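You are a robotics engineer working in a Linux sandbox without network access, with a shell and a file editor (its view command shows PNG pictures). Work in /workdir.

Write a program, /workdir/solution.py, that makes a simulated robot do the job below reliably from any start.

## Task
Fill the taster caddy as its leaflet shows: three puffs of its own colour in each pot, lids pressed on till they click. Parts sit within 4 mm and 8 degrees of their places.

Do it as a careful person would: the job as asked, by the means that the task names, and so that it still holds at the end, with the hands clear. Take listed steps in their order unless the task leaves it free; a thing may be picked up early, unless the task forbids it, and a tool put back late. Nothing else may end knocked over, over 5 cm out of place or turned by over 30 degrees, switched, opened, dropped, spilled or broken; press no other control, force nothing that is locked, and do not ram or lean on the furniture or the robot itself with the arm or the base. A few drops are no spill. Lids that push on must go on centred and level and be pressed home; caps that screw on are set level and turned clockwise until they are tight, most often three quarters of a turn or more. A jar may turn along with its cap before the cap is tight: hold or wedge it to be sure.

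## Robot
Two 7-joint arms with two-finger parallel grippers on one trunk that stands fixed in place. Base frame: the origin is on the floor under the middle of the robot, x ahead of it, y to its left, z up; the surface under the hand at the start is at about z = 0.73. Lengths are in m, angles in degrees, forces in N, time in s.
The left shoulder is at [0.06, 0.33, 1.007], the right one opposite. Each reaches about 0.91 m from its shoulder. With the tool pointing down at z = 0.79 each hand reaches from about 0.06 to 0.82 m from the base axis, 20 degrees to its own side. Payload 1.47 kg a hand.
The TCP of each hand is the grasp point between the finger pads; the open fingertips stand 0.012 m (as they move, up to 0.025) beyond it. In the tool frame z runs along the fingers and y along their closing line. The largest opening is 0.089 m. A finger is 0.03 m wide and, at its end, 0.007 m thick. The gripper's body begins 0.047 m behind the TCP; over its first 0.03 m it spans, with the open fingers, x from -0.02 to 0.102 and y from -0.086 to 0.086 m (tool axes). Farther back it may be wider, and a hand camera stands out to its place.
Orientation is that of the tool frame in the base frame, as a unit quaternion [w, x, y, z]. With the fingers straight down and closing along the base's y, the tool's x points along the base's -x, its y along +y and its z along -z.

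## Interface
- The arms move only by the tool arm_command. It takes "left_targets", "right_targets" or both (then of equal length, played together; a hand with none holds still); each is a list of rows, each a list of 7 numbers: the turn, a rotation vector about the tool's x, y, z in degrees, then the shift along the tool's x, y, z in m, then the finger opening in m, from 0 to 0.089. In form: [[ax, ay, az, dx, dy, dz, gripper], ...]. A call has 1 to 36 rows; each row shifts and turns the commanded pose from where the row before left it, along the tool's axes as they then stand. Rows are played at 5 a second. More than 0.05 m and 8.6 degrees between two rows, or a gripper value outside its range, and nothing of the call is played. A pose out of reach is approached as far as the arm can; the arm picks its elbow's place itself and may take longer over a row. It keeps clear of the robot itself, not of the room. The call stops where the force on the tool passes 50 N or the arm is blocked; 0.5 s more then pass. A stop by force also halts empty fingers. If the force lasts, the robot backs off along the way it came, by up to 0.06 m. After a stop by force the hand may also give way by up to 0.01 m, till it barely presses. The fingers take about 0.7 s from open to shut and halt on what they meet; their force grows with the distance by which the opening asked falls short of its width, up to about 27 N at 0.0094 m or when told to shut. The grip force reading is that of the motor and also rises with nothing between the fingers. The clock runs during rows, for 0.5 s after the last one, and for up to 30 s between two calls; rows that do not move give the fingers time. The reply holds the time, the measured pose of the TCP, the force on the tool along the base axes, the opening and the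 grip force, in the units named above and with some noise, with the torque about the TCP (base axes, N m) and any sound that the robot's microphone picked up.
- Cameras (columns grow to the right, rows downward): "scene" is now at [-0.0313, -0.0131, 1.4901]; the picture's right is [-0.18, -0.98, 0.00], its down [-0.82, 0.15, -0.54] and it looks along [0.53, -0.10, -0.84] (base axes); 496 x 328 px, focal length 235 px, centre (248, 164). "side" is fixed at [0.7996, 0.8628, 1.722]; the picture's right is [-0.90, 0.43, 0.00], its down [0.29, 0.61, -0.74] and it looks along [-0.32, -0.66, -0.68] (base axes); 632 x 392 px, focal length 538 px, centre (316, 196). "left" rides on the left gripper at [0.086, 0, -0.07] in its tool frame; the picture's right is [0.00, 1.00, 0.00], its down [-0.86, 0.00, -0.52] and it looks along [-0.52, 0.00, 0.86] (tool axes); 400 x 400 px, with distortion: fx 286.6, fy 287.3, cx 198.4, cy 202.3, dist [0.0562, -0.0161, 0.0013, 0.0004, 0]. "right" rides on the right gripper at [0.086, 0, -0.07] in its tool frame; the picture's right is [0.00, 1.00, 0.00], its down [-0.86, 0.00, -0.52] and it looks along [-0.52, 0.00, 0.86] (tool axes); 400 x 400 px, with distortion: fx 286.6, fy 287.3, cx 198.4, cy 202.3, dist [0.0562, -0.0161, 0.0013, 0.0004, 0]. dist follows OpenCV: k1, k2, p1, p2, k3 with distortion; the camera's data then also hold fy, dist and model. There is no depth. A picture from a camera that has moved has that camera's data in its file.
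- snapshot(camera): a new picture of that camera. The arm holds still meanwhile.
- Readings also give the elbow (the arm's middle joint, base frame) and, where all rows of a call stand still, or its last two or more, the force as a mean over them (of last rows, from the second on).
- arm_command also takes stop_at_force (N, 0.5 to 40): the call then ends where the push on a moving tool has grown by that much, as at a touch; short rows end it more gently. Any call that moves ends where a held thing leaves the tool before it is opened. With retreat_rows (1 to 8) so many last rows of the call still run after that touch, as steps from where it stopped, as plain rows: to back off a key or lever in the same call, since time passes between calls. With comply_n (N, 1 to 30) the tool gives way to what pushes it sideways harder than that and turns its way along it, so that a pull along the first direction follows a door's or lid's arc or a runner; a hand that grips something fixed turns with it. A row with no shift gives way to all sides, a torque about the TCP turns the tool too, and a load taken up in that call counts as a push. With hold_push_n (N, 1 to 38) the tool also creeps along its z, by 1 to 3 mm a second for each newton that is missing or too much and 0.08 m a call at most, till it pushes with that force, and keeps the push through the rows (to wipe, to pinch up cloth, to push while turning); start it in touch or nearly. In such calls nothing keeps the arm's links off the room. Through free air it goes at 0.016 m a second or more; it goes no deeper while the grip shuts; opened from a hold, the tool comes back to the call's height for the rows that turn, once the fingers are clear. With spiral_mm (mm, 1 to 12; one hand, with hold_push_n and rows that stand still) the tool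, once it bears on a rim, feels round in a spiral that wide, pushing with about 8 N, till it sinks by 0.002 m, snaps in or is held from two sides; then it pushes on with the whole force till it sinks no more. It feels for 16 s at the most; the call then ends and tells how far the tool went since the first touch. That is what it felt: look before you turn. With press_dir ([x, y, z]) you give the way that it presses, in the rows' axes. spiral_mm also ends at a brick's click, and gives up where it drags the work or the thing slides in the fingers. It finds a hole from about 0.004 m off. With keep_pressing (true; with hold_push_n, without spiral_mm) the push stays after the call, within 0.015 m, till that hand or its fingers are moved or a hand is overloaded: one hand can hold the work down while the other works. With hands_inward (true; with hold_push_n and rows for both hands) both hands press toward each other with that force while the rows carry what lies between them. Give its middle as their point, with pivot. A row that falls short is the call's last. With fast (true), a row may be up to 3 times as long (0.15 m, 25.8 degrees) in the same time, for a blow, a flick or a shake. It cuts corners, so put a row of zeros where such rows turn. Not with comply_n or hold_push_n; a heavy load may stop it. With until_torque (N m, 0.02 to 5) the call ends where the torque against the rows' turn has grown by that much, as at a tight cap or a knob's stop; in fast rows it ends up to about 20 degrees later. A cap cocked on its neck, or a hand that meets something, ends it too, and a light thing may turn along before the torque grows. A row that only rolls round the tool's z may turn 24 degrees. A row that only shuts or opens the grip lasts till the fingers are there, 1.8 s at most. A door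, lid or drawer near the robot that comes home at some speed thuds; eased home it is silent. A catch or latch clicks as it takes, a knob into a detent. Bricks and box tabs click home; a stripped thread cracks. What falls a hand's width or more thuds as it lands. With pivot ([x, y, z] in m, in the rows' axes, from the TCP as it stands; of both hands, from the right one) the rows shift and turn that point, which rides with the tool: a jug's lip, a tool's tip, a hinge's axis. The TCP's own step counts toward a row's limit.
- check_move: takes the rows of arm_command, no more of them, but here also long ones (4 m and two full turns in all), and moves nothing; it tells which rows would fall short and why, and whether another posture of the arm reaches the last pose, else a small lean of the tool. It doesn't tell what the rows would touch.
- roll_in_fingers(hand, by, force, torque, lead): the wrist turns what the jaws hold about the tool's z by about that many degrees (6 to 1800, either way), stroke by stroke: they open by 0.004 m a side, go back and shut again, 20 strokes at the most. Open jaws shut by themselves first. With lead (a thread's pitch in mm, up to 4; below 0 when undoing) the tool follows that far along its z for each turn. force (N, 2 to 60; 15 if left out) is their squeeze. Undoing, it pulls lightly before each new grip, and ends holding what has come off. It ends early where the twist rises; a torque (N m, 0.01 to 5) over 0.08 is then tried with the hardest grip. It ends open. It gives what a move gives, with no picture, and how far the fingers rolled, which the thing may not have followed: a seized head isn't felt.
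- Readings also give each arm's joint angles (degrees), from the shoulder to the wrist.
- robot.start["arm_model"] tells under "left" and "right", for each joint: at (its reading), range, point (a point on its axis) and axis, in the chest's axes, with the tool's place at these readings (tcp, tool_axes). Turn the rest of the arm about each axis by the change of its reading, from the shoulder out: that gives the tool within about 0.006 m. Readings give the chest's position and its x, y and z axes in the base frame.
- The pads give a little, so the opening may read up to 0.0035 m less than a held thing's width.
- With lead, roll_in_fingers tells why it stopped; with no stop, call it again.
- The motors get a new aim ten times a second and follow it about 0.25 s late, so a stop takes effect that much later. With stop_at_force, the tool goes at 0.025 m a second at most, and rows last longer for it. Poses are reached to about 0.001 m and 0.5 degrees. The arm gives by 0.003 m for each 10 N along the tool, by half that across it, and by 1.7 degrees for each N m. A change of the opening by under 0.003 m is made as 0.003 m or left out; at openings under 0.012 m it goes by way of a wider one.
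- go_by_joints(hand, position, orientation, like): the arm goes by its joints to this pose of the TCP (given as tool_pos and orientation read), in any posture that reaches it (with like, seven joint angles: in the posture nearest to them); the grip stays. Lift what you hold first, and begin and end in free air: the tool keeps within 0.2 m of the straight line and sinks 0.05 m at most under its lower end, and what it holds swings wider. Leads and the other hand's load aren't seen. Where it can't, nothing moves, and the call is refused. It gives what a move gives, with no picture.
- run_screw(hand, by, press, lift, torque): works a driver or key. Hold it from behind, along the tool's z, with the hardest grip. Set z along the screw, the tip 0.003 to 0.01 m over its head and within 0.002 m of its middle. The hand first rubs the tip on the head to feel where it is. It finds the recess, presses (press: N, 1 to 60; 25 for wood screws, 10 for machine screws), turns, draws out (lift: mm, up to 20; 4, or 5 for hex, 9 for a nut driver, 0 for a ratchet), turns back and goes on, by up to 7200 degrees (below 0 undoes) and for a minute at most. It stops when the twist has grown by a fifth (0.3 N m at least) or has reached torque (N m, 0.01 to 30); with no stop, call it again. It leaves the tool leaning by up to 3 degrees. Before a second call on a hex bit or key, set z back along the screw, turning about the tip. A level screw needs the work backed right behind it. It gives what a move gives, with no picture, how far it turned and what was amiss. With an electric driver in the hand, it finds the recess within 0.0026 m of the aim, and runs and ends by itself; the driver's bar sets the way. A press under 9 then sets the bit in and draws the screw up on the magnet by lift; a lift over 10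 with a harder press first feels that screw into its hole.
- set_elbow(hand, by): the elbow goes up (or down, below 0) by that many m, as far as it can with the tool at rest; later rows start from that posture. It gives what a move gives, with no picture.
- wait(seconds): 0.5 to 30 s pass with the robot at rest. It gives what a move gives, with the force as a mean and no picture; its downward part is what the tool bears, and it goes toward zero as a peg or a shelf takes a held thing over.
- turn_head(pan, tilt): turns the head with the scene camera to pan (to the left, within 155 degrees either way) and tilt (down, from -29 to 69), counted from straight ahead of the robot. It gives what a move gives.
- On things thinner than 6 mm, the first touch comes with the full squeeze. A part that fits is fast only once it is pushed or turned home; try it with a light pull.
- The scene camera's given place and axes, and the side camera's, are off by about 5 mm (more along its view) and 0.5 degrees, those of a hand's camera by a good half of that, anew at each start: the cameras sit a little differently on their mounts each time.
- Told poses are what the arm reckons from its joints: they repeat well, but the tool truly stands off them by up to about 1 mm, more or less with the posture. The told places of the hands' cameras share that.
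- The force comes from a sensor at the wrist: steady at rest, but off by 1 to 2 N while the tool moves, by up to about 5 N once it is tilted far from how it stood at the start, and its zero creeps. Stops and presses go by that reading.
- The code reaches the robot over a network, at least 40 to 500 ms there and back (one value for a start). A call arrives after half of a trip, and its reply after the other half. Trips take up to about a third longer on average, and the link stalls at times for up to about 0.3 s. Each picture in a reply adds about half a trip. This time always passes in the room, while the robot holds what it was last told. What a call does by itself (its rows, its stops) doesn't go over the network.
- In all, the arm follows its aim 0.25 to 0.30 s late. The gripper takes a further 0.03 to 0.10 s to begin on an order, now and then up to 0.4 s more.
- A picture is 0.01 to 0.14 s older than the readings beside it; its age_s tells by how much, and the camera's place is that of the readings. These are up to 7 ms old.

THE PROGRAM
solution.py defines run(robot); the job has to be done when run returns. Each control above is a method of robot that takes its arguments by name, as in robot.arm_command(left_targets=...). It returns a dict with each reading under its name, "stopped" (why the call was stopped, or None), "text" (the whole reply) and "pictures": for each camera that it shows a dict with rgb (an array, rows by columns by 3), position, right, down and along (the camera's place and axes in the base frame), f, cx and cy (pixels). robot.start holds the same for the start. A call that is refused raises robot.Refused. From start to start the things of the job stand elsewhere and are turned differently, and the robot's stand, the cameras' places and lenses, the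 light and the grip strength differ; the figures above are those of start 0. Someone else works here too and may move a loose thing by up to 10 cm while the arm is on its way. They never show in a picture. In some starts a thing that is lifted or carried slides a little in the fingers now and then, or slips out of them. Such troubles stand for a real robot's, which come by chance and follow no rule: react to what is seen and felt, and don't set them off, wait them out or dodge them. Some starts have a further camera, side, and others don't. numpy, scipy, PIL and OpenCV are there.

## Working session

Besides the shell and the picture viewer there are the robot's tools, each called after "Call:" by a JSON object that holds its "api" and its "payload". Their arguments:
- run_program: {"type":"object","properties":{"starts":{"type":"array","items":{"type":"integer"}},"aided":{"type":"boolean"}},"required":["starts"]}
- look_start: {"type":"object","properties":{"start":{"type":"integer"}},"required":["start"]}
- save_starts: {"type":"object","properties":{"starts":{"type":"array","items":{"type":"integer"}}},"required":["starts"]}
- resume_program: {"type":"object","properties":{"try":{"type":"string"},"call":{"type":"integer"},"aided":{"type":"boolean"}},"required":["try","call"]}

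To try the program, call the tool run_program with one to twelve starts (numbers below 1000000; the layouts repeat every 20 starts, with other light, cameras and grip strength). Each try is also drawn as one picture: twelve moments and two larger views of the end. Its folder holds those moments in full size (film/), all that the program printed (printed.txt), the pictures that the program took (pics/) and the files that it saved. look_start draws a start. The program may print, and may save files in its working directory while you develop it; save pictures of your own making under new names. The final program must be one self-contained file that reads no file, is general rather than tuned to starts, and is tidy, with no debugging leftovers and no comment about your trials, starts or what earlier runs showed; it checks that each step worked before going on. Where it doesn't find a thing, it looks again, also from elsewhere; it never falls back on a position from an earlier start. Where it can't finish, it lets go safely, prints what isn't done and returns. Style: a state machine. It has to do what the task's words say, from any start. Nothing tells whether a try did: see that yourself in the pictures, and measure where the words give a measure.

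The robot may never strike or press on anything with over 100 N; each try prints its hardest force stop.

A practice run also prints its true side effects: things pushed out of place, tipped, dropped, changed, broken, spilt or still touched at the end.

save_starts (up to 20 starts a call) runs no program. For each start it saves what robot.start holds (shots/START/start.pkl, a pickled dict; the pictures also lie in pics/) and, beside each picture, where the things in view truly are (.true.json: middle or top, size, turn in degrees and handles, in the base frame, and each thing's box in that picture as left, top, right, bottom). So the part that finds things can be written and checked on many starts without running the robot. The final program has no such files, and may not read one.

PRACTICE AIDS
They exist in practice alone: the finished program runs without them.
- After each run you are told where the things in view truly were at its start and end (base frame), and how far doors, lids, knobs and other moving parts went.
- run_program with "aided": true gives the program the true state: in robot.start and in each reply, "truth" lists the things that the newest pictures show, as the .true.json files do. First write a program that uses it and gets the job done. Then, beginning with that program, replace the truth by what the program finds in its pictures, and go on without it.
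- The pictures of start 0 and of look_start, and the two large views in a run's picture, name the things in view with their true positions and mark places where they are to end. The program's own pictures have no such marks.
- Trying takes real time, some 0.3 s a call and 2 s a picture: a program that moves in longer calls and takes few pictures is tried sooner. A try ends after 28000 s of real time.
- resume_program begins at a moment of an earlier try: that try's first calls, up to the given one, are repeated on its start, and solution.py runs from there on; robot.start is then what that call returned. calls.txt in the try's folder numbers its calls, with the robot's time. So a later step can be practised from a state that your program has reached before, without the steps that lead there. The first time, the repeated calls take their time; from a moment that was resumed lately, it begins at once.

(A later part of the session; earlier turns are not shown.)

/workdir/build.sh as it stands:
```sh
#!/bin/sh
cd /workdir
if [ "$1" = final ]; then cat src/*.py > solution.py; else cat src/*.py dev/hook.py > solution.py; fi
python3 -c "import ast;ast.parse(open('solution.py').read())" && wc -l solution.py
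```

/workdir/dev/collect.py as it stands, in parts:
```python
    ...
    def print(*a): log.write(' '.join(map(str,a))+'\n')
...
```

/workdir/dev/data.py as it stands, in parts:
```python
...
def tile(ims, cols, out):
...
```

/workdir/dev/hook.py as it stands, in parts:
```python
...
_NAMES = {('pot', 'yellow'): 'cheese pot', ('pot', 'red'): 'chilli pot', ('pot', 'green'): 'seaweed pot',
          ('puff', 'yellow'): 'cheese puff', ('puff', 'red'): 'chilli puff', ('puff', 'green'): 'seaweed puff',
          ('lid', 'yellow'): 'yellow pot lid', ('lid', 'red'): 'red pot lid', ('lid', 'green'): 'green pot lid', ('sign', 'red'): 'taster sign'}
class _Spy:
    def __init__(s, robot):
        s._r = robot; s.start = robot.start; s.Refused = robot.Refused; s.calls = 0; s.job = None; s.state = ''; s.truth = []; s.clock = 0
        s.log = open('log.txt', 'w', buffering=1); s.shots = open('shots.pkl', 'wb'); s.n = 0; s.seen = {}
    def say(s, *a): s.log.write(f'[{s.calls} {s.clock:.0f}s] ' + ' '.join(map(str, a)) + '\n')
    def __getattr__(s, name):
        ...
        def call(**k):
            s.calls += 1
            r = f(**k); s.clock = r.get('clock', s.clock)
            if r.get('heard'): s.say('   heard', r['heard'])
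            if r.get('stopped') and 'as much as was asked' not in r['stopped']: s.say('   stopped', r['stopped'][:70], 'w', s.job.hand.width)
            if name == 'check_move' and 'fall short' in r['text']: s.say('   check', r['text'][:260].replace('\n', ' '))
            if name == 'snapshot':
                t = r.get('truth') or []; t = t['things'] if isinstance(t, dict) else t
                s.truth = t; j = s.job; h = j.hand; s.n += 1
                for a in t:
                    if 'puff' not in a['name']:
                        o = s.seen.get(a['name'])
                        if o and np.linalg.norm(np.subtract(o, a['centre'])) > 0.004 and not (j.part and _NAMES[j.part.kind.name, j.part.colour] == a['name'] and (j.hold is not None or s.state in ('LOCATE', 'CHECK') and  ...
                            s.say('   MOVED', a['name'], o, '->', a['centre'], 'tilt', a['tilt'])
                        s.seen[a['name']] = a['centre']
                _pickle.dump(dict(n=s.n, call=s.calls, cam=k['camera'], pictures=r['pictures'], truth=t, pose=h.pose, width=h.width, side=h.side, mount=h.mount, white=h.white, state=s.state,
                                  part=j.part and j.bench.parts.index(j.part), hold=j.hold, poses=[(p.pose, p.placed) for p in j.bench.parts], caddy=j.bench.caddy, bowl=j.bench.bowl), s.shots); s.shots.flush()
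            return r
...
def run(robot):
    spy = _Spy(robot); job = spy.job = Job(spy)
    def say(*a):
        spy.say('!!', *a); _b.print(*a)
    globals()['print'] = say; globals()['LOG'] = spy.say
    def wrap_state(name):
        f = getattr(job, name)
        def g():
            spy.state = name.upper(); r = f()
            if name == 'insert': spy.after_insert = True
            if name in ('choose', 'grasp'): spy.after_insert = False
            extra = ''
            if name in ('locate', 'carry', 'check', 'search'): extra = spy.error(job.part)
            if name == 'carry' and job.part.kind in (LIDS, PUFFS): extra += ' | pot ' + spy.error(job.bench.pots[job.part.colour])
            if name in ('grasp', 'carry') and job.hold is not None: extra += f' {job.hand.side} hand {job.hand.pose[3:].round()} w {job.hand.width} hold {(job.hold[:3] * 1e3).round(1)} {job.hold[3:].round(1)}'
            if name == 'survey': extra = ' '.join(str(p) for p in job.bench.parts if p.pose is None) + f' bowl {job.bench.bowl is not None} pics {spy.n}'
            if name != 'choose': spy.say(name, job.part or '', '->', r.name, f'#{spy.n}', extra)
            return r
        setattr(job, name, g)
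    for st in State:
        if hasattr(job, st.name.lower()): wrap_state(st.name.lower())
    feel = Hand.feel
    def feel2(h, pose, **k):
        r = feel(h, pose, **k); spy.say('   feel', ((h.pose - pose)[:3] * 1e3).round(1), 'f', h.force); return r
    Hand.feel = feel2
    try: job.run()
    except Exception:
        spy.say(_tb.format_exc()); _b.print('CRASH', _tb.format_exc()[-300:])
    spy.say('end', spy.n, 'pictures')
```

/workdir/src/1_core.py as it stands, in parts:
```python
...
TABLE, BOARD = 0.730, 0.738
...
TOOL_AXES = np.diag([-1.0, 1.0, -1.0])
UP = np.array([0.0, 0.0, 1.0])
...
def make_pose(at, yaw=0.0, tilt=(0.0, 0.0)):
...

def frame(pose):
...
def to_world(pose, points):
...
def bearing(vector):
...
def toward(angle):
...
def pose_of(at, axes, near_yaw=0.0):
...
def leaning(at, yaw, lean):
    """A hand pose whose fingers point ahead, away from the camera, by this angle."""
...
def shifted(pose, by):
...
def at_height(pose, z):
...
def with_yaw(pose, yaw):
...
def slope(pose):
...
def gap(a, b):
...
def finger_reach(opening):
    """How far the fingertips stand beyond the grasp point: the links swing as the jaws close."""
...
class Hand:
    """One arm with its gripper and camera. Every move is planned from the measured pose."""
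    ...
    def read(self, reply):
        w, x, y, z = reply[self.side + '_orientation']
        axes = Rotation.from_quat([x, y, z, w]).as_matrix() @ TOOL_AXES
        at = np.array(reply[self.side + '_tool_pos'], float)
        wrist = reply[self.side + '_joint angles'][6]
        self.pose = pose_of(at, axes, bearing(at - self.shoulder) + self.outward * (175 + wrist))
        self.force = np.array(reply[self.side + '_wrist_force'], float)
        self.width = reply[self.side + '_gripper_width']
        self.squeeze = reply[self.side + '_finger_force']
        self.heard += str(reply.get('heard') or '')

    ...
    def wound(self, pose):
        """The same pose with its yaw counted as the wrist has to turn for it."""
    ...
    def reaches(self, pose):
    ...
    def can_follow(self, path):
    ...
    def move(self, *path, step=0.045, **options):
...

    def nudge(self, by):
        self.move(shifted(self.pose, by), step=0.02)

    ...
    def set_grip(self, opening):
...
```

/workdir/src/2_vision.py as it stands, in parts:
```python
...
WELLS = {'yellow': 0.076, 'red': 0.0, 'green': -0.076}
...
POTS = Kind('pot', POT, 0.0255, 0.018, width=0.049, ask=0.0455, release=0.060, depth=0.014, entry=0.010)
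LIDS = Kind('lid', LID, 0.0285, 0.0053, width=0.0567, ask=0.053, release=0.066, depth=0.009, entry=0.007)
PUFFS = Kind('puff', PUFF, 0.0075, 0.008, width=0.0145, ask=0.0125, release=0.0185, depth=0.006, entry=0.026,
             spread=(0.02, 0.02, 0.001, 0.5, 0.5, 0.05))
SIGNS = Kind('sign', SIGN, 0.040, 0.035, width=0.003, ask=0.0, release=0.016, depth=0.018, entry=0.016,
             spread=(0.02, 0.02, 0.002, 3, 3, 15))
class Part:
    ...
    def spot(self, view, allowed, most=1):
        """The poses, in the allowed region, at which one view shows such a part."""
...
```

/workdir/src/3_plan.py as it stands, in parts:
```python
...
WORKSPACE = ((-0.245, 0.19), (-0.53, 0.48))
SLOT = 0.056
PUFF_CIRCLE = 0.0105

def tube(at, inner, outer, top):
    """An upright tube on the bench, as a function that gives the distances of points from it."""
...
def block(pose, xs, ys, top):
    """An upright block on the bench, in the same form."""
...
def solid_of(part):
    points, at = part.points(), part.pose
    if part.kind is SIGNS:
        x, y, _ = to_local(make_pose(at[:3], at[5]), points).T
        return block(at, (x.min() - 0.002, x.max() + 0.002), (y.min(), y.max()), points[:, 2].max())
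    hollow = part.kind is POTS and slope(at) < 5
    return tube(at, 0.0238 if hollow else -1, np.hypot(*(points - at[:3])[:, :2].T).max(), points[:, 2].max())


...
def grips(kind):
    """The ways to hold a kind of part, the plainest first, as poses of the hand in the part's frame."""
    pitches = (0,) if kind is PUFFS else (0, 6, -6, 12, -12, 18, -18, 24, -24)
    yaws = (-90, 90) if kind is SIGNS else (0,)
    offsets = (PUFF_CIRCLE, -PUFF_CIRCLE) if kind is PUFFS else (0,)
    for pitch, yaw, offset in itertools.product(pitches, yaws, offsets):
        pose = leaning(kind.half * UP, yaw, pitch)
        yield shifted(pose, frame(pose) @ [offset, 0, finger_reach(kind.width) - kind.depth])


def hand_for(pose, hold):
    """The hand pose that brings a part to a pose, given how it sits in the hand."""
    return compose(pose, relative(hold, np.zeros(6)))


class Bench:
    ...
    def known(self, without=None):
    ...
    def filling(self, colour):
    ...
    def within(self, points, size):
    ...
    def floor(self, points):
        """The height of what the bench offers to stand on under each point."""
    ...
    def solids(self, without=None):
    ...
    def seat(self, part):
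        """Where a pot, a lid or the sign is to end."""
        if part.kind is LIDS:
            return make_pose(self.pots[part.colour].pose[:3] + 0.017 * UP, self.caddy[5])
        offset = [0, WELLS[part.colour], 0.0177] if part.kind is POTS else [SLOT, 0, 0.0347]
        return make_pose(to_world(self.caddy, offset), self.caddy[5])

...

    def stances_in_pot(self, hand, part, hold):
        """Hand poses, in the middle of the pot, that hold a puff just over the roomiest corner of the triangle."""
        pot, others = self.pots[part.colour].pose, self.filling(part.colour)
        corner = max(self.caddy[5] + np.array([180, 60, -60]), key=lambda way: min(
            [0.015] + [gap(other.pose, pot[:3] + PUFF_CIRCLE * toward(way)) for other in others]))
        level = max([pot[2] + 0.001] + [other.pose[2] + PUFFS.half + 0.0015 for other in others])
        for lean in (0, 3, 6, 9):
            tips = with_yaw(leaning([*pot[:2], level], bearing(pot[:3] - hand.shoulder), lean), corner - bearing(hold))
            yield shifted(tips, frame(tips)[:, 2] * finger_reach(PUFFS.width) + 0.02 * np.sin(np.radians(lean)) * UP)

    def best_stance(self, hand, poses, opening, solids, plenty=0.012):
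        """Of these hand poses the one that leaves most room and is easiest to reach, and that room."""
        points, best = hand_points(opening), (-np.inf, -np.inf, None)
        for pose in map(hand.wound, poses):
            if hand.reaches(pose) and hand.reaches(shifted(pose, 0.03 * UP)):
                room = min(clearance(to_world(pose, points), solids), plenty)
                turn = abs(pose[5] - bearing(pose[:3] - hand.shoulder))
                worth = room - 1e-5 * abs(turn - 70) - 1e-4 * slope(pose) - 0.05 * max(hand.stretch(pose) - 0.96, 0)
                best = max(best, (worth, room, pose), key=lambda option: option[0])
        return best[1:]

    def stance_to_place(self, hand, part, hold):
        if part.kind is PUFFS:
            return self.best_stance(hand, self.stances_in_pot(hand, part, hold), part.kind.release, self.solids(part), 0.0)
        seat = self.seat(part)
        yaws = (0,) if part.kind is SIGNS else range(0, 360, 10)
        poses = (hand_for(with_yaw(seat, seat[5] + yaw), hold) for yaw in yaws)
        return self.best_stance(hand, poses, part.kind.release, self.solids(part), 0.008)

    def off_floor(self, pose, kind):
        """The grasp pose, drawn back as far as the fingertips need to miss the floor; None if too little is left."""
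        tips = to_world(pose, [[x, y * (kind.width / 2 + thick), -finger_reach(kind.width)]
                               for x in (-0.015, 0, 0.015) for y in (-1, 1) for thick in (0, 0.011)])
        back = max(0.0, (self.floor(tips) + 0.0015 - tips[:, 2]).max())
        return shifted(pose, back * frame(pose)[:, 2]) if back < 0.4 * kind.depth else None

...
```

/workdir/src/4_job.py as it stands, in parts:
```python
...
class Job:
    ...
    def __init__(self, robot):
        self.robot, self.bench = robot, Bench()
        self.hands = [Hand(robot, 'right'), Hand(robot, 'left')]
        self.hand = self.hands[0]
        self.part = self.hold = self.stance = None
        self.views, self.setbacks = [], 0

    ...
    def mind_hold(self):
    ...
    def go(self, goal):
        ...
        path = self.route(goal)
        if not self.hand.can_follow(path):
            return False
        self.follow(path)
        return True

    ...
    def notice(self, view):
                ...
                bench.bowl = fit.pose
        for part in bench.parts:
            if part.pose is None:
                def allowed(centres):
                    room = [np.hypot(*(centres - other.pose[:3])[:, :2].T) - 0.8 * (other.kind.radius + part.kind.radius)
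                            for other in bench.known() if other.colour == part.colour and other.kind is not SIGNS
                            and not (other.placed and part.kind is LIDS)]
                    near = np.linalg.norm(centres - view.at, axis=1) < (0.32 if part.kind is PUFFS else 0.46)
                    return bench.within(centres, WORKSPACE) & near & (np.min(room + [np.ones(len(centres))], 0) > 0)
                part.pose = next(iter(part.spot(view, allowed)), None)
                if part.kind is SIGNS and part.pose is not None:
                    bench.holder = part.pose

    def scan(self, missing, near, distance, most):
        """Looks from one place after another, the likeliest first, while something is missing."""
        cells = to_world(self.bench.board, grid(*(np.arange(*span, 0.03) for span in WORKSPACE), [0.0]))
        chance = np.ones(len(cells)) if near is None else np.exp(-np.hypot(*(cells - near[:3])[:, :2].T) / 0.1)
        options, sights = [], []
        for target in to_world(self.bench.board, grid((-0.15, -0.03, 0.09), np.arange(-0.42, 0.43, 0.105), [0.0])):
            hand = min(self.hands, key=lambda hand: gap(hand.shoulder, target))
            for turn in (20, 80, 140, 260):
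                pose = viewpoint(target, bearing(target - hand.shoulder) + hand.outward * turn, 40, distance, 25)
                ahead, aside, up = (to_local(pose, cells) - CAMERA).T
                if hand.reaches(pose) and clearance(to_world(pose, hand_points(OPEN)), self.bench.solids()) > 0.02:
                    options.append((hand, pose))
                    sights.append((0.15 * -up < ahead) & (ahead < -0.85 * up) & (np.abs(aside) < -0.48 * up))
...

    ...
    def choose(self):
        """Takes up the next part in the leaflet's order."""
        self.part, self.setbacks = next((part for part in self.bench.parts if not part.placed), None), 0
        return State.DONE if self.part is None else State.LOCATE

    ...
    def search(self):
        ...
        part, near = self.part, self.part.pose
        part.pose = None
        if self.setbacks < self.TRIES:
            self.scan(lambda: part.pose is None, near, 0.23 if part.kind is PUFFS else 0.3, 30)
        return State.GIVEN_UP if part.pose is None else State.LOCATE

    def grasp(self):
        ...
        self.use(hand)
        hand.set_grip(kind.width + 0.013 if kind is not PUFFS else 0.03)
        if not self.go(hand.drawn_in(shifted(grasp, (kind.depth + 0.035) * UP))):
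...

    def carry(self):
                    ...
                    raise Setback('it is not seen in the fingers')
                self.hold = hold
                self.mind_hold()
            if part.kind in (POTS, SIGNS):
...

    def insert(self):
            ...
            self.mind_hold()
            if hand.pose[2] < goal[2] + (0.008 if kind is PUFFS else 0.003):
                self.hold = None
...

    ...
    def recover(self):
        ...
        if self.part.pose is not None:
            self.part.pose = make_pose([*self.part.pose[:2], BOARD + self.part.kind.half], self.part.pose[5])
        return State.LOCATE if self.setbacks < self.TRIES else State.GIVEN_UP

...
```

```bash
cd /workdir; tail -n +3 $(ls -d runs/013*)/log.txt
```

```text
  at [  0.399   0.405   0.778   0.      0.    170.69 ] [ 0.0004 -0.0007  0.0198 -0.3331  0.1423 -0.0937] [ 0.     -0.0002  0.0003  0.2093 -0.2473 -0.2078] 0.0296
   STOP stopped in row 2 (left hand): the held thing left the tool; the commanded pose is now the measured one [  0.399    0.4046   0.7778   0.2093  -0.2473 170.4822] [-0.5 -0.7  0.4] 0.012
direct 5 cheese puff 12.0/0.0 12.0/0.1 12.0/0.1 12.0/0.0 12.0/0.1 12.0/0.1 12.0/0.1 12.0/0.0 12.0/0.1 12.0/0.0
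  at [  0.414   0.347   0.775   0.      0.    226.219] [-0.0001  0.0001  0.0201  0.1657  0.1956  0.088 ] [-0.0001  0.0001 -0.0003 -0.2558  0.0156 -0.0624] 0.03
direct 8 chilli puff 14.4/4.9 14.4/6.3 14.4/6.2 14.4/6.1 14.4/5.4 14.4/5.6 14.4/6.4 14.4/5.9 14.4/6.6 14.4/6.7
  at [  0.431   0.392   0.778   0.      0.    185.906] [ 0.      0.      0.0204  0.0058 -0.1144 -0.0612] [ 0.0002 -0.0004 -0.0005  0.0058 -0.1144 -0.0612] 0.0296
steps 5 chilli puff 14.0/5.7 14.0/3.8 14.0/8.4 14.0/3.4 14.0/2.9 13.2/2.1 11.2/20.9 12.4/0.0 12.4/0.0 12.4/0.0
  at [  0.44    0.457   0.777   0.      0.    107.879] [ 0.0008  0.0004  0.02   -0.2107  0.2948  0.1003] [-0.0001  0.0007  0.0002  0.4381 -0.1768  0.1003] 0.0296
steps 6 cheese puff 14.4/3.5 14.0/6.2 14.0/5.3 14.4/3.9 14.0/5.9 14.4/3.7 14.0/5.8 14.4/3.8 14.0/5.7 14.4/4.3 14.0/5.8 14.4/3.5 14.0/5.7 14.4/3.5 14.0/5.4 14.4/3.3 14.0/5.7 14.4/3.9 14.0/3.3 14.0/6.1 14.0/4.0 13.6/2.0 14.0/3.4 14.0/2.7 13.6/12.2 14.0/3.5 14.0/3.4 14.0/2.9 14.0/3.6 14.0/2.8
  at [ 0.467  0.419  0.776  0.     0.    73.74 ] [ 0.0004 -0.0009  0.0197 -0.0686  0.0919 -0.2522] [ 0.      0.0004 -0.0005 -0.      0.     -0.1604] 0.0296
steps 7 cheese puff 14.4/5.5 14.4/5.6 14.4/5.6 14.4/5.9 14.4/5.2 14.4/4.8 14.4/6.0 14.4/4.9 14.4/5.9 14.4/5.1 14.4/5.1 14.4/6.9 14.4/6.4 14.4/5.8 14.4/5.8 14.4/6.1 14.4/5.6 14.4/5.3 14.4/5.7 14.4/5.0 14.4/5.6 14.4/5.6 14.4/5.6 14.4/5.4 14.4/5.2 14.4/6.0 14.4/5.2 14.4/5.8 14.4/5.2 14.4/5.3
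  at [  0.472   0.375   0.777   0.      0.    300.964] [-0.0001 -0.0001  0.0203  0.1263  0.4553 -0.0413] [ 0.0005 -0.0002 -0.0005  0.1427 -0.213  -0.1976] 0.03
near 6 chilli puff 14.8/5.7 14.8/5.4 14.8/5.6 14.8/5.5 14.8/5.7 14.8/5.7 14.8/5.7 14.8/4.8 14.8/5.0 14.8/5.4 14.8/5.5 14.8/5.5 14.8/5.8 14.8/5.3 14.8/5.6 14.8/5.5 14.8/5.5 14.8/5.8 14.8/6.0 14.8/5.5 14.8/5.6 14.8/5.4 14.8/5.7 14.8/5.3 14.8/5.6 14.8/5.6 14.8/5.7 14.8/5.7 14.8/5.4 14.8/5.5
  at [  0.48    0.333   0.777   0.      0.    287.879] [-0.0008 -0.0004  0.0202  0.3704 -0.27   -0.0598] [ 0.0004 -0.0008  0.0005 -0.0926  0.0675 -0.0598] 0.03
near 6 seaweed puff 14.4/5.0 14.4/5.2 14.4/6.6 14.4/5.3 14.4/4.0 14.4/5.0 14.4/5.6 14.4/3.7 14.4/4.9 14.4/6.3 14.4/3.5 14.4/5.3 14.4/6.5 14.4/4.3 14.4/6.1 14.4/3.4 14.4/4.7 14.4/5.5 14.4/3.9 14.4/5.1 14.4/6.3 14.4/3.1 14.4/5.8 14.4/3.5 14.4/4.8 14.4/5.8 14.4/3.4 14.4/4.9 14.4/6.0 14.4/4.2
  at [ 0.501  0.444  0.777  0.     0.    50.08 ] [-0.0008  0.0002  0.0193 -0.0976  0.2073  0.3348] [ 0.0003  0.0001 -0.0002 -0.1111 -0.3044 -0.1773] 0.03
ramp 6 seaweed puff 14.4/5.4 14.4/5.8 14.4/6.0 14.4/5.7 14.4/5.5 14.4/5.7 14.4/5.5 14.4/3.7 14.4/6.3 14.4/4.4 14.4/4.5 14.4/4.3 14.4/5.5 14.4/5.1 14.4/4.7 14.4/3.8 14.4/3.4 14.4/5.2 14.4/3.6 14.4/4.3 14.4/5.5 14.4/4.7 14.4/4.3 14.4/4.4 14.4/4.3 14.4/3.6 14.4/4.0 14.4/3.6 14.4/4.0 14.4/3.9
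  at [  0.522   0.385   0.777   0.      0.    170.838] [ 0.     -0.0004  0.0209  0.2463  0.2106  0.2155] [-0.0003 -0.0006  0.0002 -0.3608 -0.2013  0.1013] 0.03
   STOP stopped in row 6 (left hand): the held thing left the tool; the commanded pose is now the measured one [  0.5217   0.3845   0.7774  -0.3608  -0.2013 170.939 ] [-0.2 -0.6 -0.2] 0.0124
ramp 6 seaweed puff 14.0/3.0 14.0/4.0 14.0/3.1 14.0/2.8 14.0/2.9 13.6/4.2 13.6/4.0 13.6/3.4 13.6/3.8 13.6/3.1 13.6/3.7 12.4/0.0 12.0/0.0 12.8/0.0 12.4/0.0 12.0/0.0 12.8/0.1 12.0/0.1 12.4/0.0 12.0/0.1 12.8/0.1 12.8/0.0 12.4/0.0 12.0/0.0 12.8/0.0 12.0/0.1 12.8/0.1 12.0/0.1 12.8/0.0 12.8/0.0
```

```bash
cd /workdir; python3 - <<'E'
exec(open('/workdir/dev/data.py').read())
ims=[]
for r in ('012_start3','013_start3'):
    f=sorted(glob.glob(f'runs/{r}/pics/*left.png'))[-1]
    ims.append(np.clip(cv2.resize(cv2.imread(f)[::-1,::-1,::-1][130:400,70:340],None,fx=3,fy=3,interpolation=cv2.INTER_CUBIC)*1.5,0,255).astype(np.uint8))
tile(ims,2,'/tmp/v/m.png')
E
```

```text
(no output)
```

View /tmp/v/m.png

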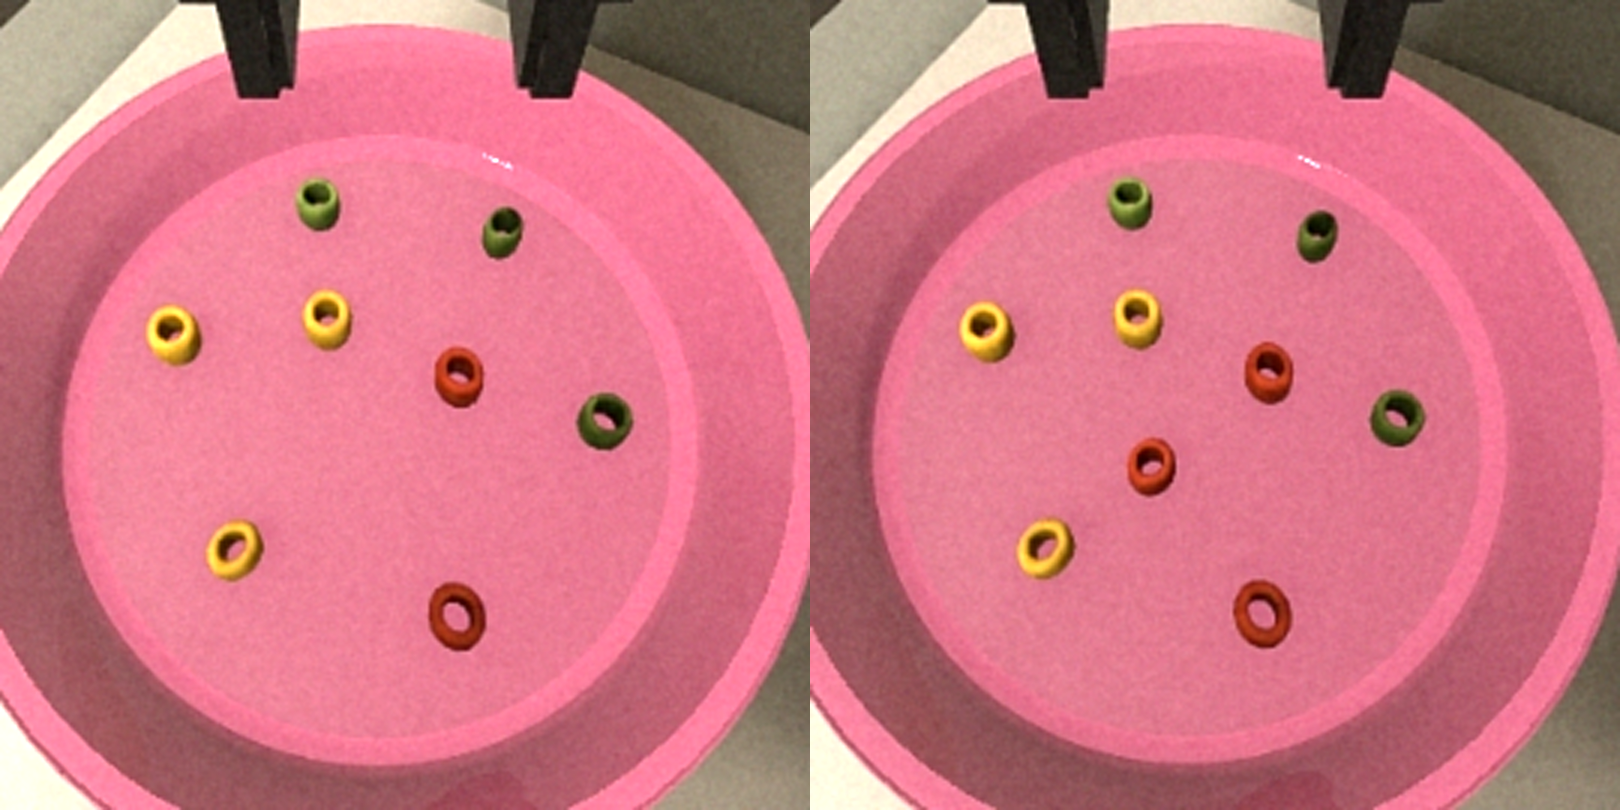

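```bash
cd /workdir; cat > dev/exp1.py <<'E'

def run(robot):
    log=open('log.txt','w',buffering=1)
    def say(*a): log.write(' '.join(map(str,a))+'\n')
    np.set_printoptions(suppress=True)
    R, L = Hand(robot,'right'), Hand(robot,'left')
    def go(H,p,z=0.87):
        p=H.wound(p); return H.move(at_height(H.pose,max(z,H.pose[2])),at_height(p,max(z,p[2])),p)
    def truth(name):
        t=robot.snapshot(camera='left')['truth']; return [a for a in t if name in a['name']]
    go(R,make_pose([0.34,-0.47,1.0],-50),1.0)
    b=np.mean([a['centre'] for a in robot.start['truth'] if 'puff' in a['name']] or [[.5,.3,0]],0); rng=np.random.default_rng(int(b[1]*1e4))
    dead=[]; L.set_grip(0.024)
    for rnd in range(22):
        go(L,make_pose([*b[:2],0.93],30)); P=truth('puff')
        if rnd==0: b=np.mean([a['centre'] for a in P],0)
        yaw0=rng.uniform(20,280)
        for a in P:
            c=np.array(a['centre'])
            if any(gap(c,d)<0.02 for d in dead) or a['tilt']>5: continue
            depth=rng.uniform(6,13.5); yaw=yaw0+rng.uniform(-20,20); dy=rng.uniform(-1,1)
            g=L.wound(make_pose([*(c+dy*1e-3*toward(yaw+90))[:2],0.758-depth*1e-3+finger_reach(0.0145)],yaw))
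            if not L.reaches(g): continue
            L.grip=0.024; go(L,shifted(g,0.002*UP),0.795); L.move(g)
            if np.abs(L.pose-g)[:3].max()>0.002: say('off',(L.pose-g).round(4)); continue
            d=(0.758+finger_reach(.0145)-L.pose[2])*1e3
            L.set_grip(0.0125); w,f=L.width,L.squeeze; L.set_grip(0.0125)
            bad=L.width<0.0135 or max(f,L.squeeze)>9
            say('S',round(d,1),round(yaw),round((yaw-a['yaw'])%180),round(dy,1),w,f,L.width,L.squeeze,'BAD' if bad else '')
            if L.width<0.0135: dead.append(c)
            L.set_grip(0.024)
    go(L,make_pose([*b[:2],0.93],30)); truth('puff')
E
cat src/1_core.py dev/exp1.py > solution.py
```

```text
(no output)
```

Call:
{"api": "run_program", "payload": {"starts": [3,5], "aided": true}}

```text
start 3: the program ran to its end; ended at 1380 s after 940 calls; force stops 0; side effects: none; picture: runs/014_start3/film.png
truly, at the start (base frame, m): cheese pot middle [0.303, -0.138, 0.756], turned 70.0 degrees; cheese puff middle [0.44, 0.457, 0.75], turned 48.0 degrees; cheese puff middle [0.399, 0.405, 0.75], turned -173.0 degrees; cheese puff middle [0.467, 0.419, 0.75], turned 59.0 degrees; chilli pot middle [0.596, -0.208, 0.756], turned 99.0 degrees; chilli puff middle [0.431, 0.392, 0.75], turned 155.0 degrees; chilli puff middle [0.414, 0.347, 0.75], turned 119.0 degrees; chilli puff middle [0.472, 0.375, 0.75], turned -62.0 degrees; seaweed pot middle [0.401, -0.195, 0.756], turned 93.0 degrees; seaweed puff middle [0.501, 0.444, 0.75], turned 173.0 degrees; seaweed puff middle [0.522, 0.385, 0.75], turned 153.0 degrees; seaweed puff middle [0.48, 0.333, 0.75], turned -161.0 degrees; taster sign middle [0.574, -0.13, 0.773], turned -90.0 degrees; yellow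 pot lid middle [0.424, -0.083, 0.743], turned -11.0 degrees; red pot lid middle [0.52, -0.145, 0.743], turned -174.0 degrees; green pot lid middle [0.483, -0.245, 0.743], turned -90.0 degrees
truly, at the end (base frame, m): cheese pot middle [0.303, -0.138, 0.756], turned 70.0 degrees; cheese puff middle [0.444, 0.454, 0.75], turned 46.0 degrees; cheese puff middle [0.402, 0.404, 0.75], turned -166.0 degrees; cheese puff middle [0.464, 0.411, 0.75], turned 62.0 degrees; chilli pot middle [0.596, -0.208, 0.756], turned 99.0 degrees; chilli puff middle [0.435, 0.387, 0.75], turned 153.0 degrees; chilli puff middle [0.413, 0.343, 0.75], turned 116.0 degrees; chilli puff middle [0.471, 0.372, 0.75], turned -64.0 degrees; seaweed pot middle [0.401, -0.195, 0.756], turned 93.0 degrees; seaweed puff middle [0.503, 0.435, 0.75], turned 171.0 degrees; seaweed puff middle [0.522, 0.38, 0.75], turned 146.0 degrees; seaweed puff middle [0.482, 0.329, 0.75], turned -169.0 degrees; taster sign middle [0.574, -0.13, 0.773], turned -90.0 degrees; yellow pot lid middle [0.424, -0.083, 0.743], turned -11.0 degrees; red pot lid middle [0.52, -0.145, 0.743], turned -174.0 degrees; green pot lid middle [0.483, -0.245, 0.743], turned -90.0 degrees

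start 5: the program ran to its end; ended at 1451 s after 1004 calls; force stops 0; side effects: none; picture: runs/014_start5/film.png
truly, at the start (base frame, m): cheese pot middle [0.311, -0.159, 0.756], turned 158.0 degrees; cheese puff middle [0.44, 0.457, 0.75], turned 49.0 degrees; cheese puff middle [0.399, 0.405, 0.75], turned -173.0 degrees; cheese puff middle [0.467, 0.419, 0.75], turned 59.0 degrees; chilli pot middle [0.402, -0.146, 0.756], turned -112.0 degrees; chilli puff middle [0.431, 0.392, 0.75], turned 155.0 degrees; chilli puff middle [0.414, 0.347, 0.75], turned 119.0 degrees; chilli puff middle [0.472, 0.375, 0.75], turned -62.0 degrees; seaweed pot middle [0.377, -0.266, 0.756], turned -109.0 degrees; seaweed puff middle [0.501, 0.444, 0.75], turned 173.0 degrees; seaweed puff middle [0.521, 0.385, 0.75], turned 153.0 degrees; seaweed puff middle [0.48, 0.333, 0.75], turned -161.0 degrees; taster sign middle [0.574, -0.13, 0.773], turned -90.0 degrees; yellow pot lid middle [0.632, -0.157, 0.741], turned -77.0 degrees; red pot lid middle [0.506, -0.162, 0.743], turned 111.0 degrees; green pot lid middle [0.483, -0.245, 0.743], turned -90.0 degrees
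truly, at the end (base frame, m): cheese pot middle [0.311, -0.159, 0.756], turned 158.0 degrees; cheese puff middle [0.443, 0.457, 0.75], turned 53.0 degrees; cheese puff middle [0.397, 0.405, 0.75], turned -171.0 degrees; cheese puff middle [0.465, 0.418, 0.75], turned 64.0 degrees; chilli pot middle [0.402, -0.146, 0.756], turned -112.0 degrees; chilli puff middle [0.432, 0.394, 0.75], turned 147.0 degrees; chilli puff middle [0.41, 0.346, 0.75], turned 122.0 degrees; chilli puff middle [0.465, 0.376, 0.75], turned -61.0 degrees; seaweed pot middle [0.377, -0.266, 0.756], turned -109.0 degrees; seaweed puff middle [0.501, 0.444, 0.75], turned 166.0 degrees; seaweed puff middle [0.515, 0.39, 0.75], turned 142.0 degrees; seaweed puff middle [0.48, 0.336, 0.75], turned -168.0 degrees; taster sign middle [0.574, -0.13, 0.773], turned -90.0 degrees; yellow pot lid middle [0.633, -0.157, 0.741], turned -77.0 degrees; red pot lid middle [0.506, -0.162, 0.743], turned 111.0 degrees; green pot lid middle [0.483, -0.245, 0.743], turned -90.0 degrees
```

```bash
cd /workdir; for r in runs/014*; do echo $r; grep -c '^S' $r/log.txt; grep -c '^off' $r/log.txt; grep BAD $r/log.txt; awk '/^S/{k=int($2);n[k]++;w[k]+=$8;f[k]+=$9}END{for(k=5;k<15;k++) if(n[k]) printf "%d:%d w%.1f f%.1f | ",k,n[k],w[k]/n[k]*1000,f[k]/n[k]; print ""}' $r/log.txt; done
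```

```text
runs/014_start3
178
0
S 5.3 260 69 -0.8 0.0124 0.1 0.0124 0.1 BAD
5:5 w13.9 f3.7 | 6:18 w14.5 f4.9 | 7:21 w14.4 f5.2 | 8:12 w14.7 f5.9 | 9:23 w14.5 f5.3 | 10:27 w14.6 f5.8 | 11:29 w14.5 f5.7 | 12:25 w14.4 f5.2 | 13:18 w14.6 f5.8 | 
runs/014_start5
191
0
S 12.0 134 85 0.3 0.0148 9.5 0.0148 9.1 BAD
S 13.4 30 90 -0.1 0.0148 8.8 0.0148 9.4 BAD
S 11.1 186 137 -0.6 0.0148 9.7 0.0148 9.3 BAD
S 11.1 263 92 -0.5 0.0148 9.2 0.0148 8.8 BAD
5:5 w14.7 f6.8 | 6:27 w14.5 f6.6 | 7:24 w14.6 f6.2 | 8:10 w14.7 f7.0 | 9:18 w14.5 f5.7 | 10:27 w14.7 f6.6 | 11:33 w14.6 f7.0 | 12:33 w14.6 f6.7 | 13:14 w14.7 f6.8 | 
```

```bash
cd /workdir; python3 - <<'E'
def sub(f,a,b,n=1):
    s=open(f).read(); assert s.count(a)>=1,(f,a); open(f,'w').write(s.replace(a,b))
def cut(f,a,b,new):
    s=open(f).read(); i=s.index(a); j=s.index(b,i); open(f,'w').write(s[:i]+new+s[j:])
C,V,P,J='src/1_core.py','src/2_vision.py','src/3_plan.py','src/4_job.py'
sub(V,"width=0.0145, ask=0.0125, release=0.0185, depth=0.006, entry=0.026,","width=0.0145, ask=0.0128, release=0.024, depth=0.009, entry=0.007,")
sub(P,"PUFF_CIRCLE = 0.0105","PUFF_CIRCLE = 0.0103")
cut(P,"    pitches = (0,) if kind is PUFFS","def hand_for",'''    for pitch, yaw in itertools.product((0, 6, -6, 12, -12, 18, -18, 24, -24), (-90, 90) if kind is SIGNS else (0,)):
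        pose = leaning(kind.half * UP, yaw, pitch)
        yield shifted(pose, frame(pose)[:, 2] * (finger_reach(kind.width) - kind.depth))


def fingertips(pose, width):
    return to_world(pose, [[x, y * (width / 2 + thick), -finger_reach(width)]
                           for x in (-0.015, 0, 0.015) for y in (-1, 1) for thick in (0, 0.011)])


''')
sub(P,'''    hollow = part.kind is POTS and slope(at) < 5
    return tube(at, 0.0238 if hollow else -1,''','''    return tube(at, -1,''')
cut(P,'        """Where a pot, a lid or the sign is to end."""','        offset = [0, WELLS','''        """Where a part is to end; for a puff, the roomiest corner of the triangle in its pot."""
        if part.kind in (LIDS, PUFFS):
            pot = self.pots[part.colour].pose[:3]
            if part.kind is LIDS:
                return make_pose(pot + 0.017 * UP, self.caddy[5])
            corners = [pot + PUFF_CIRCLE * toward(self.caddy[5] + way) - 0.006 * UP for way in (180, 60, -60)]
            return make_pose(max(corners, key=lambda corner: min(
                [0.016] + [gap(corner, other.pose) for other in self.filling(part.colour)])))
''')
cut(P,"    def stances_in_pot(","    def best_stance(","")
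cut(P,"    def stance_to_place(","        back = max(",'''    def stance_to_place(self, hand, part, hold):
        """The hand pose in which to let the part go, and its room. The fingers stay over the rim of a pot."""
        seat = self.seat(part)
        poses = [hand_for(with_yaw(seat, seat[5] + yaw), hold) for yaw in ((0,) if part.kind is SIGNS else range(0, 360, 10))]
        if part.kind is PUFFS:
            level = self.pots[part.colour].pose[2] + POTS.half + 0.0012
            poses = [shifted(pose, (level - fingertips(pose, PUFFS.width)[:, 2].min()) * UP) for pose in poses]
        return self.best_stance(hand, poses, part.kind.release, self.solids(part), 0.008)

    def off_floor(self, pose, kind):
        """The grasp pose, drawn back as far as the fingertips need to miss the floor; None if too little is left."""
        tips = fingertips(pose, kind.width)
''')
sub(C,'''        wrist = reply[self.side + '_joint angles'][6]
        self.pose = pose_of(at, axes, bearing(at - self.shoulder) + self.outward * (175 + wrist))''','''        self.joints = reply[self.side + '_joint angles']
        self.pose = pose_of(at, axes, bearing(at - self.shoulder) + self.outward * (175 + self.joints[6]))''')
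sub(C,'''    def nudge(self, by):''','''    def unwind(self, pose):
        """Goes to a pose in free air by the joints, into the plain posture with the elbow up."""
        heading = bearing(pose[:3] - self.shoulder)
        plain = [-self.outward * heading, self.joints[1], 0, self.joints[3], 0, self.joints[5], abs(pose[5] - heading) - 175]
        x, y, z, w = Rotation.from_matrix(frame(pose) @ TOOL_AXES).as_quat()
        self.read(self.robot.go_by_joints(hand=self.side, position=pose[:3].tolist(), orientation=[w, x, y, z],
                                          like=[float(angle) for angle in plain]))

    def nudge(self, by):''')
cut(J,"        for part in bench.parts:\n            if part.pose is None:\n                def allowed","    def scan(",'''        for part in bench.parts:
            if part.pose is None:
                part.pose = next(iter(part.spot(view, lambda centres: self.may_lie(part, view, centres))), None)
                if part.kind is SIGNS and part.pose is not None:
                    bench.holder = part.pose

    def may_lie(self, part, view, centres):
        """At which of these places it is worth looking for the part in this view."""
        bench = self.bench
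        taken = [(other.pose, 0.8 * (other.kind.radius + part.kind.radius)) for other in bench.known()
                 if other.colour == part.colour and other.kind is not SIGNS and not (other.placed and part.kind is LIDS)]
        taken += [(pose, 0.012) for pose in self.refuted if part is self.part]
        allowed = bench.within(centres, WORKSPACE)
        for pose, radius in taken:
            allowed &= tube(pose, -1, radius, np.inf)(centres) > 0
        if part.kind is PUFFS:
            allowed &= np.linalg.norm(centres - view.at, axis=1) < 0.32
            if part is not self.part:
                allowed &= bench.bowl is not None and tube(bench.bowl, -1, 0.085, np.inf)(centres) < 0
            elif bench.holder is not None:
                allowed &= block(bench.holder, (-0.02, 0.02), (-0.05, 0.05), np.inf)(centres) > 0
        return allowed

''')
sub(J,"self.views, self.setbacks = [], 0","self.views, self.refuted, self.setbacks = [], [], 0")
sub(J,"        self.part, self.setbacks = next((part for part in self.bench.parts if not part.placed), None), 0\n","        self.part = next((part for part in self.bench.parts if not part.placed), None)\n        self.refuted, self.setbacks = [], 0\n")
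sub(J,"        part.pose = None\n        if self.setbacks","        part.pose = None\n        if near is not None and self.setbacks > 1:\n            self.refuted.append(near)\n        if self.setbacks")
sub(J,'''                self.hold = hold
                self.mind_hold()''','''                LOG('   inhand', ((hold - self.hold)[:3] * 1e3).round(1), (hold - self.hold)[3:5].round(1))
                if np.linalg.norm(hold[:3] - self.hold[:3]) > 0.004 or slope(hold - self.hold) > 3:
                    self.hold = hold
                self.mind_hold()''')
sub(J,"make_pose([*self.part.pose[:2], BOARD + self.part.kind.half], self.part.pose[5])","make_pose([*self.part.pose[:2], self.bench.floor(self.part.pose[None, :3])[0] + self.part.kind.half], self.part.pose[5])")
sub(J,"(0.008 if kind is PUFFS else 0.003)","0.003")
sub(J,"hand.set_grip(kind.width + 0.013 if kind is not PUFFS else 0.03)","hand.set_grip(kind.width + 0.013)")
sub(J,'''        if not self.hand.can_follow(path):
            return False
''','''        if not self.hand.can_follow(path):
            return False
''')
sub('dev/hook.py',"            if r.get('heard'):","""            if name in ('arm_command', 'go_by_joints') and s.job:
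                h = s.job.hand; s.jlog.write(f"{s.calls} {name[0]} {h.side} {r[h.side + '_tool_pos']} {r[h.side + '_joint angles']} {r[h.side + '_gripper_width']} {r[h.side + '_finger_force']} {r[h.side + '_wrist_force']}\\n")
            if r.get('heard'):""")
sub('dev/hook.py',"s.n = 0; s.seen = {}","s.n = 0; s.seen = {}; s.jlog = open('joints.txt', 'w', buffering=1)")
sub('dev/hook.py',"        spy.say('!!', *a); _b.print(*a)","        spy.say('!!', *a)")
sub('dev/hook.py',"    spy.say('end', spy.n, 'pictures')","    spy.say('end', spy.n, 'pictures'); _b.print(sum(p.placed for p in job.bench.parts), 'of 16')")
sub('dev/hook.py',"            if name == 'survey':","""            if name == 'check' and job.part.kind is PUFFS:
                pot = [a for a in spy.truth if a['name'] == _NAMES['pot', job.part.colour]]
                if pot: extra = 'IN ' + ' '.join(f"{((np.subtract(a['centre'], pot[0]['centre'])) * 1e3).round().astype(int)}t{a['tilt']}" for a in spy.truth if 'puff' in a['name'] and gap(a['centre'], pot[0]['centre']) < 0.03)
            if name == 'survey':""")
E
./build.sh
```

```text
1330 solution.py
```

Call:
{"api": "run_program", "payload": {"starts": [0,3], "aided": true}}

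```text
start 0: the program ran to its end; ended at 461 s after 351 calls; force stops 0; side effects: taster puff chilli0 is still touched; picture: runs/015_start0/film.png
truly, at the start (base frame, m): cheese pot middle [0.376, -0.424, 0.753], turned 148.0 degrees; cheese puff middle [0.44, 0.357, 0.75], turned 48.0 degrees; cheese puff middle [0.399, 0.305, 0.75], turned -173.0 degrees; cheese puff middle [0.467, 0.319, 0.75], turned 59.0 degrees; chilli pot middle [0.591, -0.352, 0.756], turned 142.0 degrees; chilli puff middle [0.431, 0.292, 0.75], turned 155.0 degrees; chilli puff middle [0.414, 0.247, 0.75], turned 119.0 degrees; chilli puff middle [0.472, 0.275, 0.75], turned -62.0 degrees; seaweed pot middle [0.383, -0.345, 0.756], turned -90.0 degrees; seaweed puff middle [0.501, 0.344, 0.75], turned 173.0 degrees; seaweed puff middle [0.521, 0.285, 0.75], turned 153.0 degrees; seaweed puff middle [0.48, 0.233, 0.75], turned -161.0 degrees; taster sign middle [0.574, -0.23, 0.773], turned -90.0 degrees; yellow pot lid middle [0.31, -0.02, 0.743], turned -166.0 degrees; red pot lid middle [0.473, -0.192, 0.743], turned 165.0 degrees; green pot lid middle [0.466, -0.354, 0.743], turned -45.0 degrees
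truly, at the end (base frame, m): cheese pot middle [0.476, 0.096, 0.76], turned -143.0 degrees; cheese puff middle [0.479, 0.108, 0.754], turned -40.0 degrees; cheese puff middle [0.477, 0.083, 0.753], turned 94.0 degrees; cheese puff middle [0.488, 0.096, 0.759], turned 64.0 degrees; chilli pot middle [0.476, 0.021, 0.76], turned 174.0 degrees; chilli puff middle [0.337, 0.468, 0.976], turned 145.0 degrees; chilli puff middle [0.414, 0.247, 0.75], turned 119.0 degrees; chilli puff middle [0.465, 0.021, 0.754], turned -167.0 degrees; seaweed pot middle [0.477, -0.057, 0.76], turned -60.0 degrees; seaweed puff middle [0.501, 0.344, 0.75], turned 173.0 degrees; seaweed puff middle [0.521, 0.285, 0.75], turned 153.0 degrees; seaweed puff middle [0.48, 0.233, 0.75], turned -161.0 degrees; taster sign middle [0.574, -0.23, 0.773], turned -90.0 degrees; yellow pot lid middle [0.31, -0.02, 0.743], turned -166.0 degrees; red pot lid middle [0.473, -0.192, 0.743], turned 165.0 degrees; green pot lid middle [0.466, -0.354, 0.743], turned -45.0 degrees
7 of 16

start 3: the program ran to its end; ended at 562 s after 445 calls; force stops 0; side effects: taster puff seaweed1 is still touched; picture: runs/015_start3/film.png
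truly, at the start (base frame, m): cheese pot middle [0.303, -0.138, 0.756], turned 70.0 degrees; cheese puff middle [0.44, 0.457, 0.75], turned 48.0 degrees; cheese puff middle [0.399, 0.405, 0.75], turned -173.0 degrees; cheese puff middle [0.467, 0.419, 0.75], turned 59.0 degrees; chilli pot middle [0.596, -0.208, 0.756], turned 99.0 degrees; chilli puff middle [0.431, 0.392, 0.75], turned 155.0 degrees; chilli puff middle [0.414, 0.347, 0.75], turned 119.0 degrees; chilli puff middle [0.472, 0.375, 0.75], turned -62.0 degrees; seaweed pot middle [0.401, -0.195, 0.756], turned 93.0 degrees; seaweed puff middle [0.501, 0.444, 0.75], turned 173.0 degrees; seaweed puff middle [0.522, 0.385, 0.75], turned 153.0 degrees; seaweed puff middle [0.48, 0.333, 0.75], turned -161.0 degrees; taster sign middle [0.574, -0.13, 0.773], turned -90.0 degrees; yellow pot lid middle [0.424, -0.083, 0.743], turned -11.0 degrees; red pot lid middle [0.52, -0.145, 0.743], turned -174.0 degrees; green pot lid middle [0.483, -0.245, 0.743], turned -90.0 degrees
truly, at the end (base frame, m): cheese pot middle [0.477, 0.197, 0.76], turned 80.0 degrees; cheese puff middle [0.465, 0.198, 0.754], turned -6.0 degrees; cheese puff middle [0.481, 0.188, 0.754], turned 61.0 degrees; cheese puff middle [0.485, 0.203, 0.754], turned -13.0 degrees; chilli pot middle [0.476, 0.12, 0.76], turned 160.0 degrees; chilli puff middle [0.467, 0.113, 0.753], turned 28.0 degrees; chilli puff middle [0.482, 0.11, 0.761], turned -135.0 degrees; chilli puff middle [0.487, 0.122, 0.753], turned -131.0 degrees; seaweed pot middle [0.476, 0.043, 0.76], turned 103.0 degrees; seaweed puff middle [0.466, 0.044, 0.754], turned 161.0 degrees; seaweed puff middle [0.34, 0.47, 0.977], turned 31.0 degrees; seaweed puff middle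 [0.48, 0.333, 0.75], turned -161.0 degrees; taster sign middle [0.574, -0.13, 0.773], turned -90.0 degrees; yellow pot lid middle [0.424, -0.083, 0.743], turned -11.0 degrees; red pot lid middle [0.52, -0.145, 0.743], turned -174.0 degrees; green pot lid middle [0.483, -0.245, 0.743], turned -90.0 degrees
10 of 16
```

```bash
cd /workdir; for r in runs/015*; do echo $r; grep -E '!!|MOVED|IN |inhand|heard|stopped|end |Error|Trace|SEARCH' $r/log.txt | cut -c1-170; grep -c 'would fall' $r/log.txt; done
```

```text
runs/015_start0
[76 107s]    inhand [ 0.3 -0.2 -2.3] [0.9 0.6]
[87 120s]    check right hand would fall short: row 2, 3, 4 (row 2: joint 1 at its end (1 is at the shoulder); short by 0.023 m and 29.0 degrees; another posture of the a
[88 120s]    check right hand would fall short: row 2, 3, 4 (row 2: joint 1 at its end (1 is at the shoulder); short by 0.028 m and 37.0 degrees; another posture of the a
[92 128s]    check right hand would fall short: row 1 (row 1: joint 1 at its end (1 is at the shoulder); short by 0.026 m and 0.0 degrees; another posture of the arm reac
[93 128s]    check right hand would fall short: row 1 (row 1: joint 1 at its end (1 is at the shoulder); short by 0.026 m and 0.0 degrees; another posture of the arm reac
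[115 162s] !! GRASP, the red pot: it slipped out of the fingers
[141 200s]    inhand [ 1.2 -0.1 -2.3] [0.3 0.5]
[178 247s]    inhand [ 1.  -0.2 -1.3] [0.4 0.1]
[222 306s] check a yellow puff -> CHOOSE #44 IN [  2 -10  -7]t90
[243 332s] !! CARRY, a yellow puff: the pot is not where it was
[256 345s] check a yellow puff -> CHOOSE #50 IN [ 5  9 -6]t0 [  2 -10  -7]t90
[288 385s] check a yellow puff -> CHOOSE #55 IN [ 3 12 -6]t0 [  1 -13  -7]t90 [12  0 -1]t54
[321 425s] check a red puff -> CHOOSE #60 IN [-11   0  -6]t0
[344 453s] !! CARRY, a red puff: the pot is not where it was
[347 455s] !! CARRY, a red puff: the pot is not where it was
[350 457s] !! CARRY, a red puff: the pot is not where it was
[351 461s] !! Not in place: a red puff, a red puff, a green puff, a green puff, a green puff, the yellow lid, the red lid, the green lid, the sign
[351 461s] end 66 pictures
4
runs/015_start3
[95 138s]    inhand [ 1.1 -0.  -2.8] [0.1 0.4]
[134 201s]    inhand [-0.9 -0.2  0.6] [0.7 0.5]
[171 245s]    inhand [ 0.  -0.3  0.2] [ 1.  -1.1]
[215 299s] check a yellow puff -> CHOOSE #45 IN [-12   1  -6]t0
[249 337s] check a yellow puff -> CHOOSE #50 IN [-12   1  -6]t0 [ 8  6 -6]t0
[280 374s] check a yellow puff -> CHOOSE #55 IN [-12   1  -6]t0 [ 4 -9 -6]t0 [ 8  6 -6]t0
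[314 412s] check a red puff -> CHOOSE #60 IN [-1 -7 -7]t90
[335 435s] !! CARRY, a red puff: the pot is not where it was
[338 437s] !! CARRY, a red puff: the pot is not where it was
[351 450s] check a red puff -> CHOOSE #67 IN [-7 -8 -7]t90 [ 9  0 -7]t90
[383 486s] check a red puff -> CHOOSE #72 IN [-9 -7 -7]t90 [  6 -10   1]t108 [11  2 -7]t90
[417 526s] check a green puff -> CHOOSE #77 IN [-10   1  -6]t0
[438 555s] !! CARRY, a green puff: the pot is not where it was
[441 557s] !! CARRY, a green puff: the pot is not where it was
[444 558s] !! CARRY, a green puff: the pot is not where it was
[445 562s] !! Not in place: a green puff, a green puff, the yellow lid, the red lid, the green lid, the sign
[445 562s] end 83 pictures
0
```

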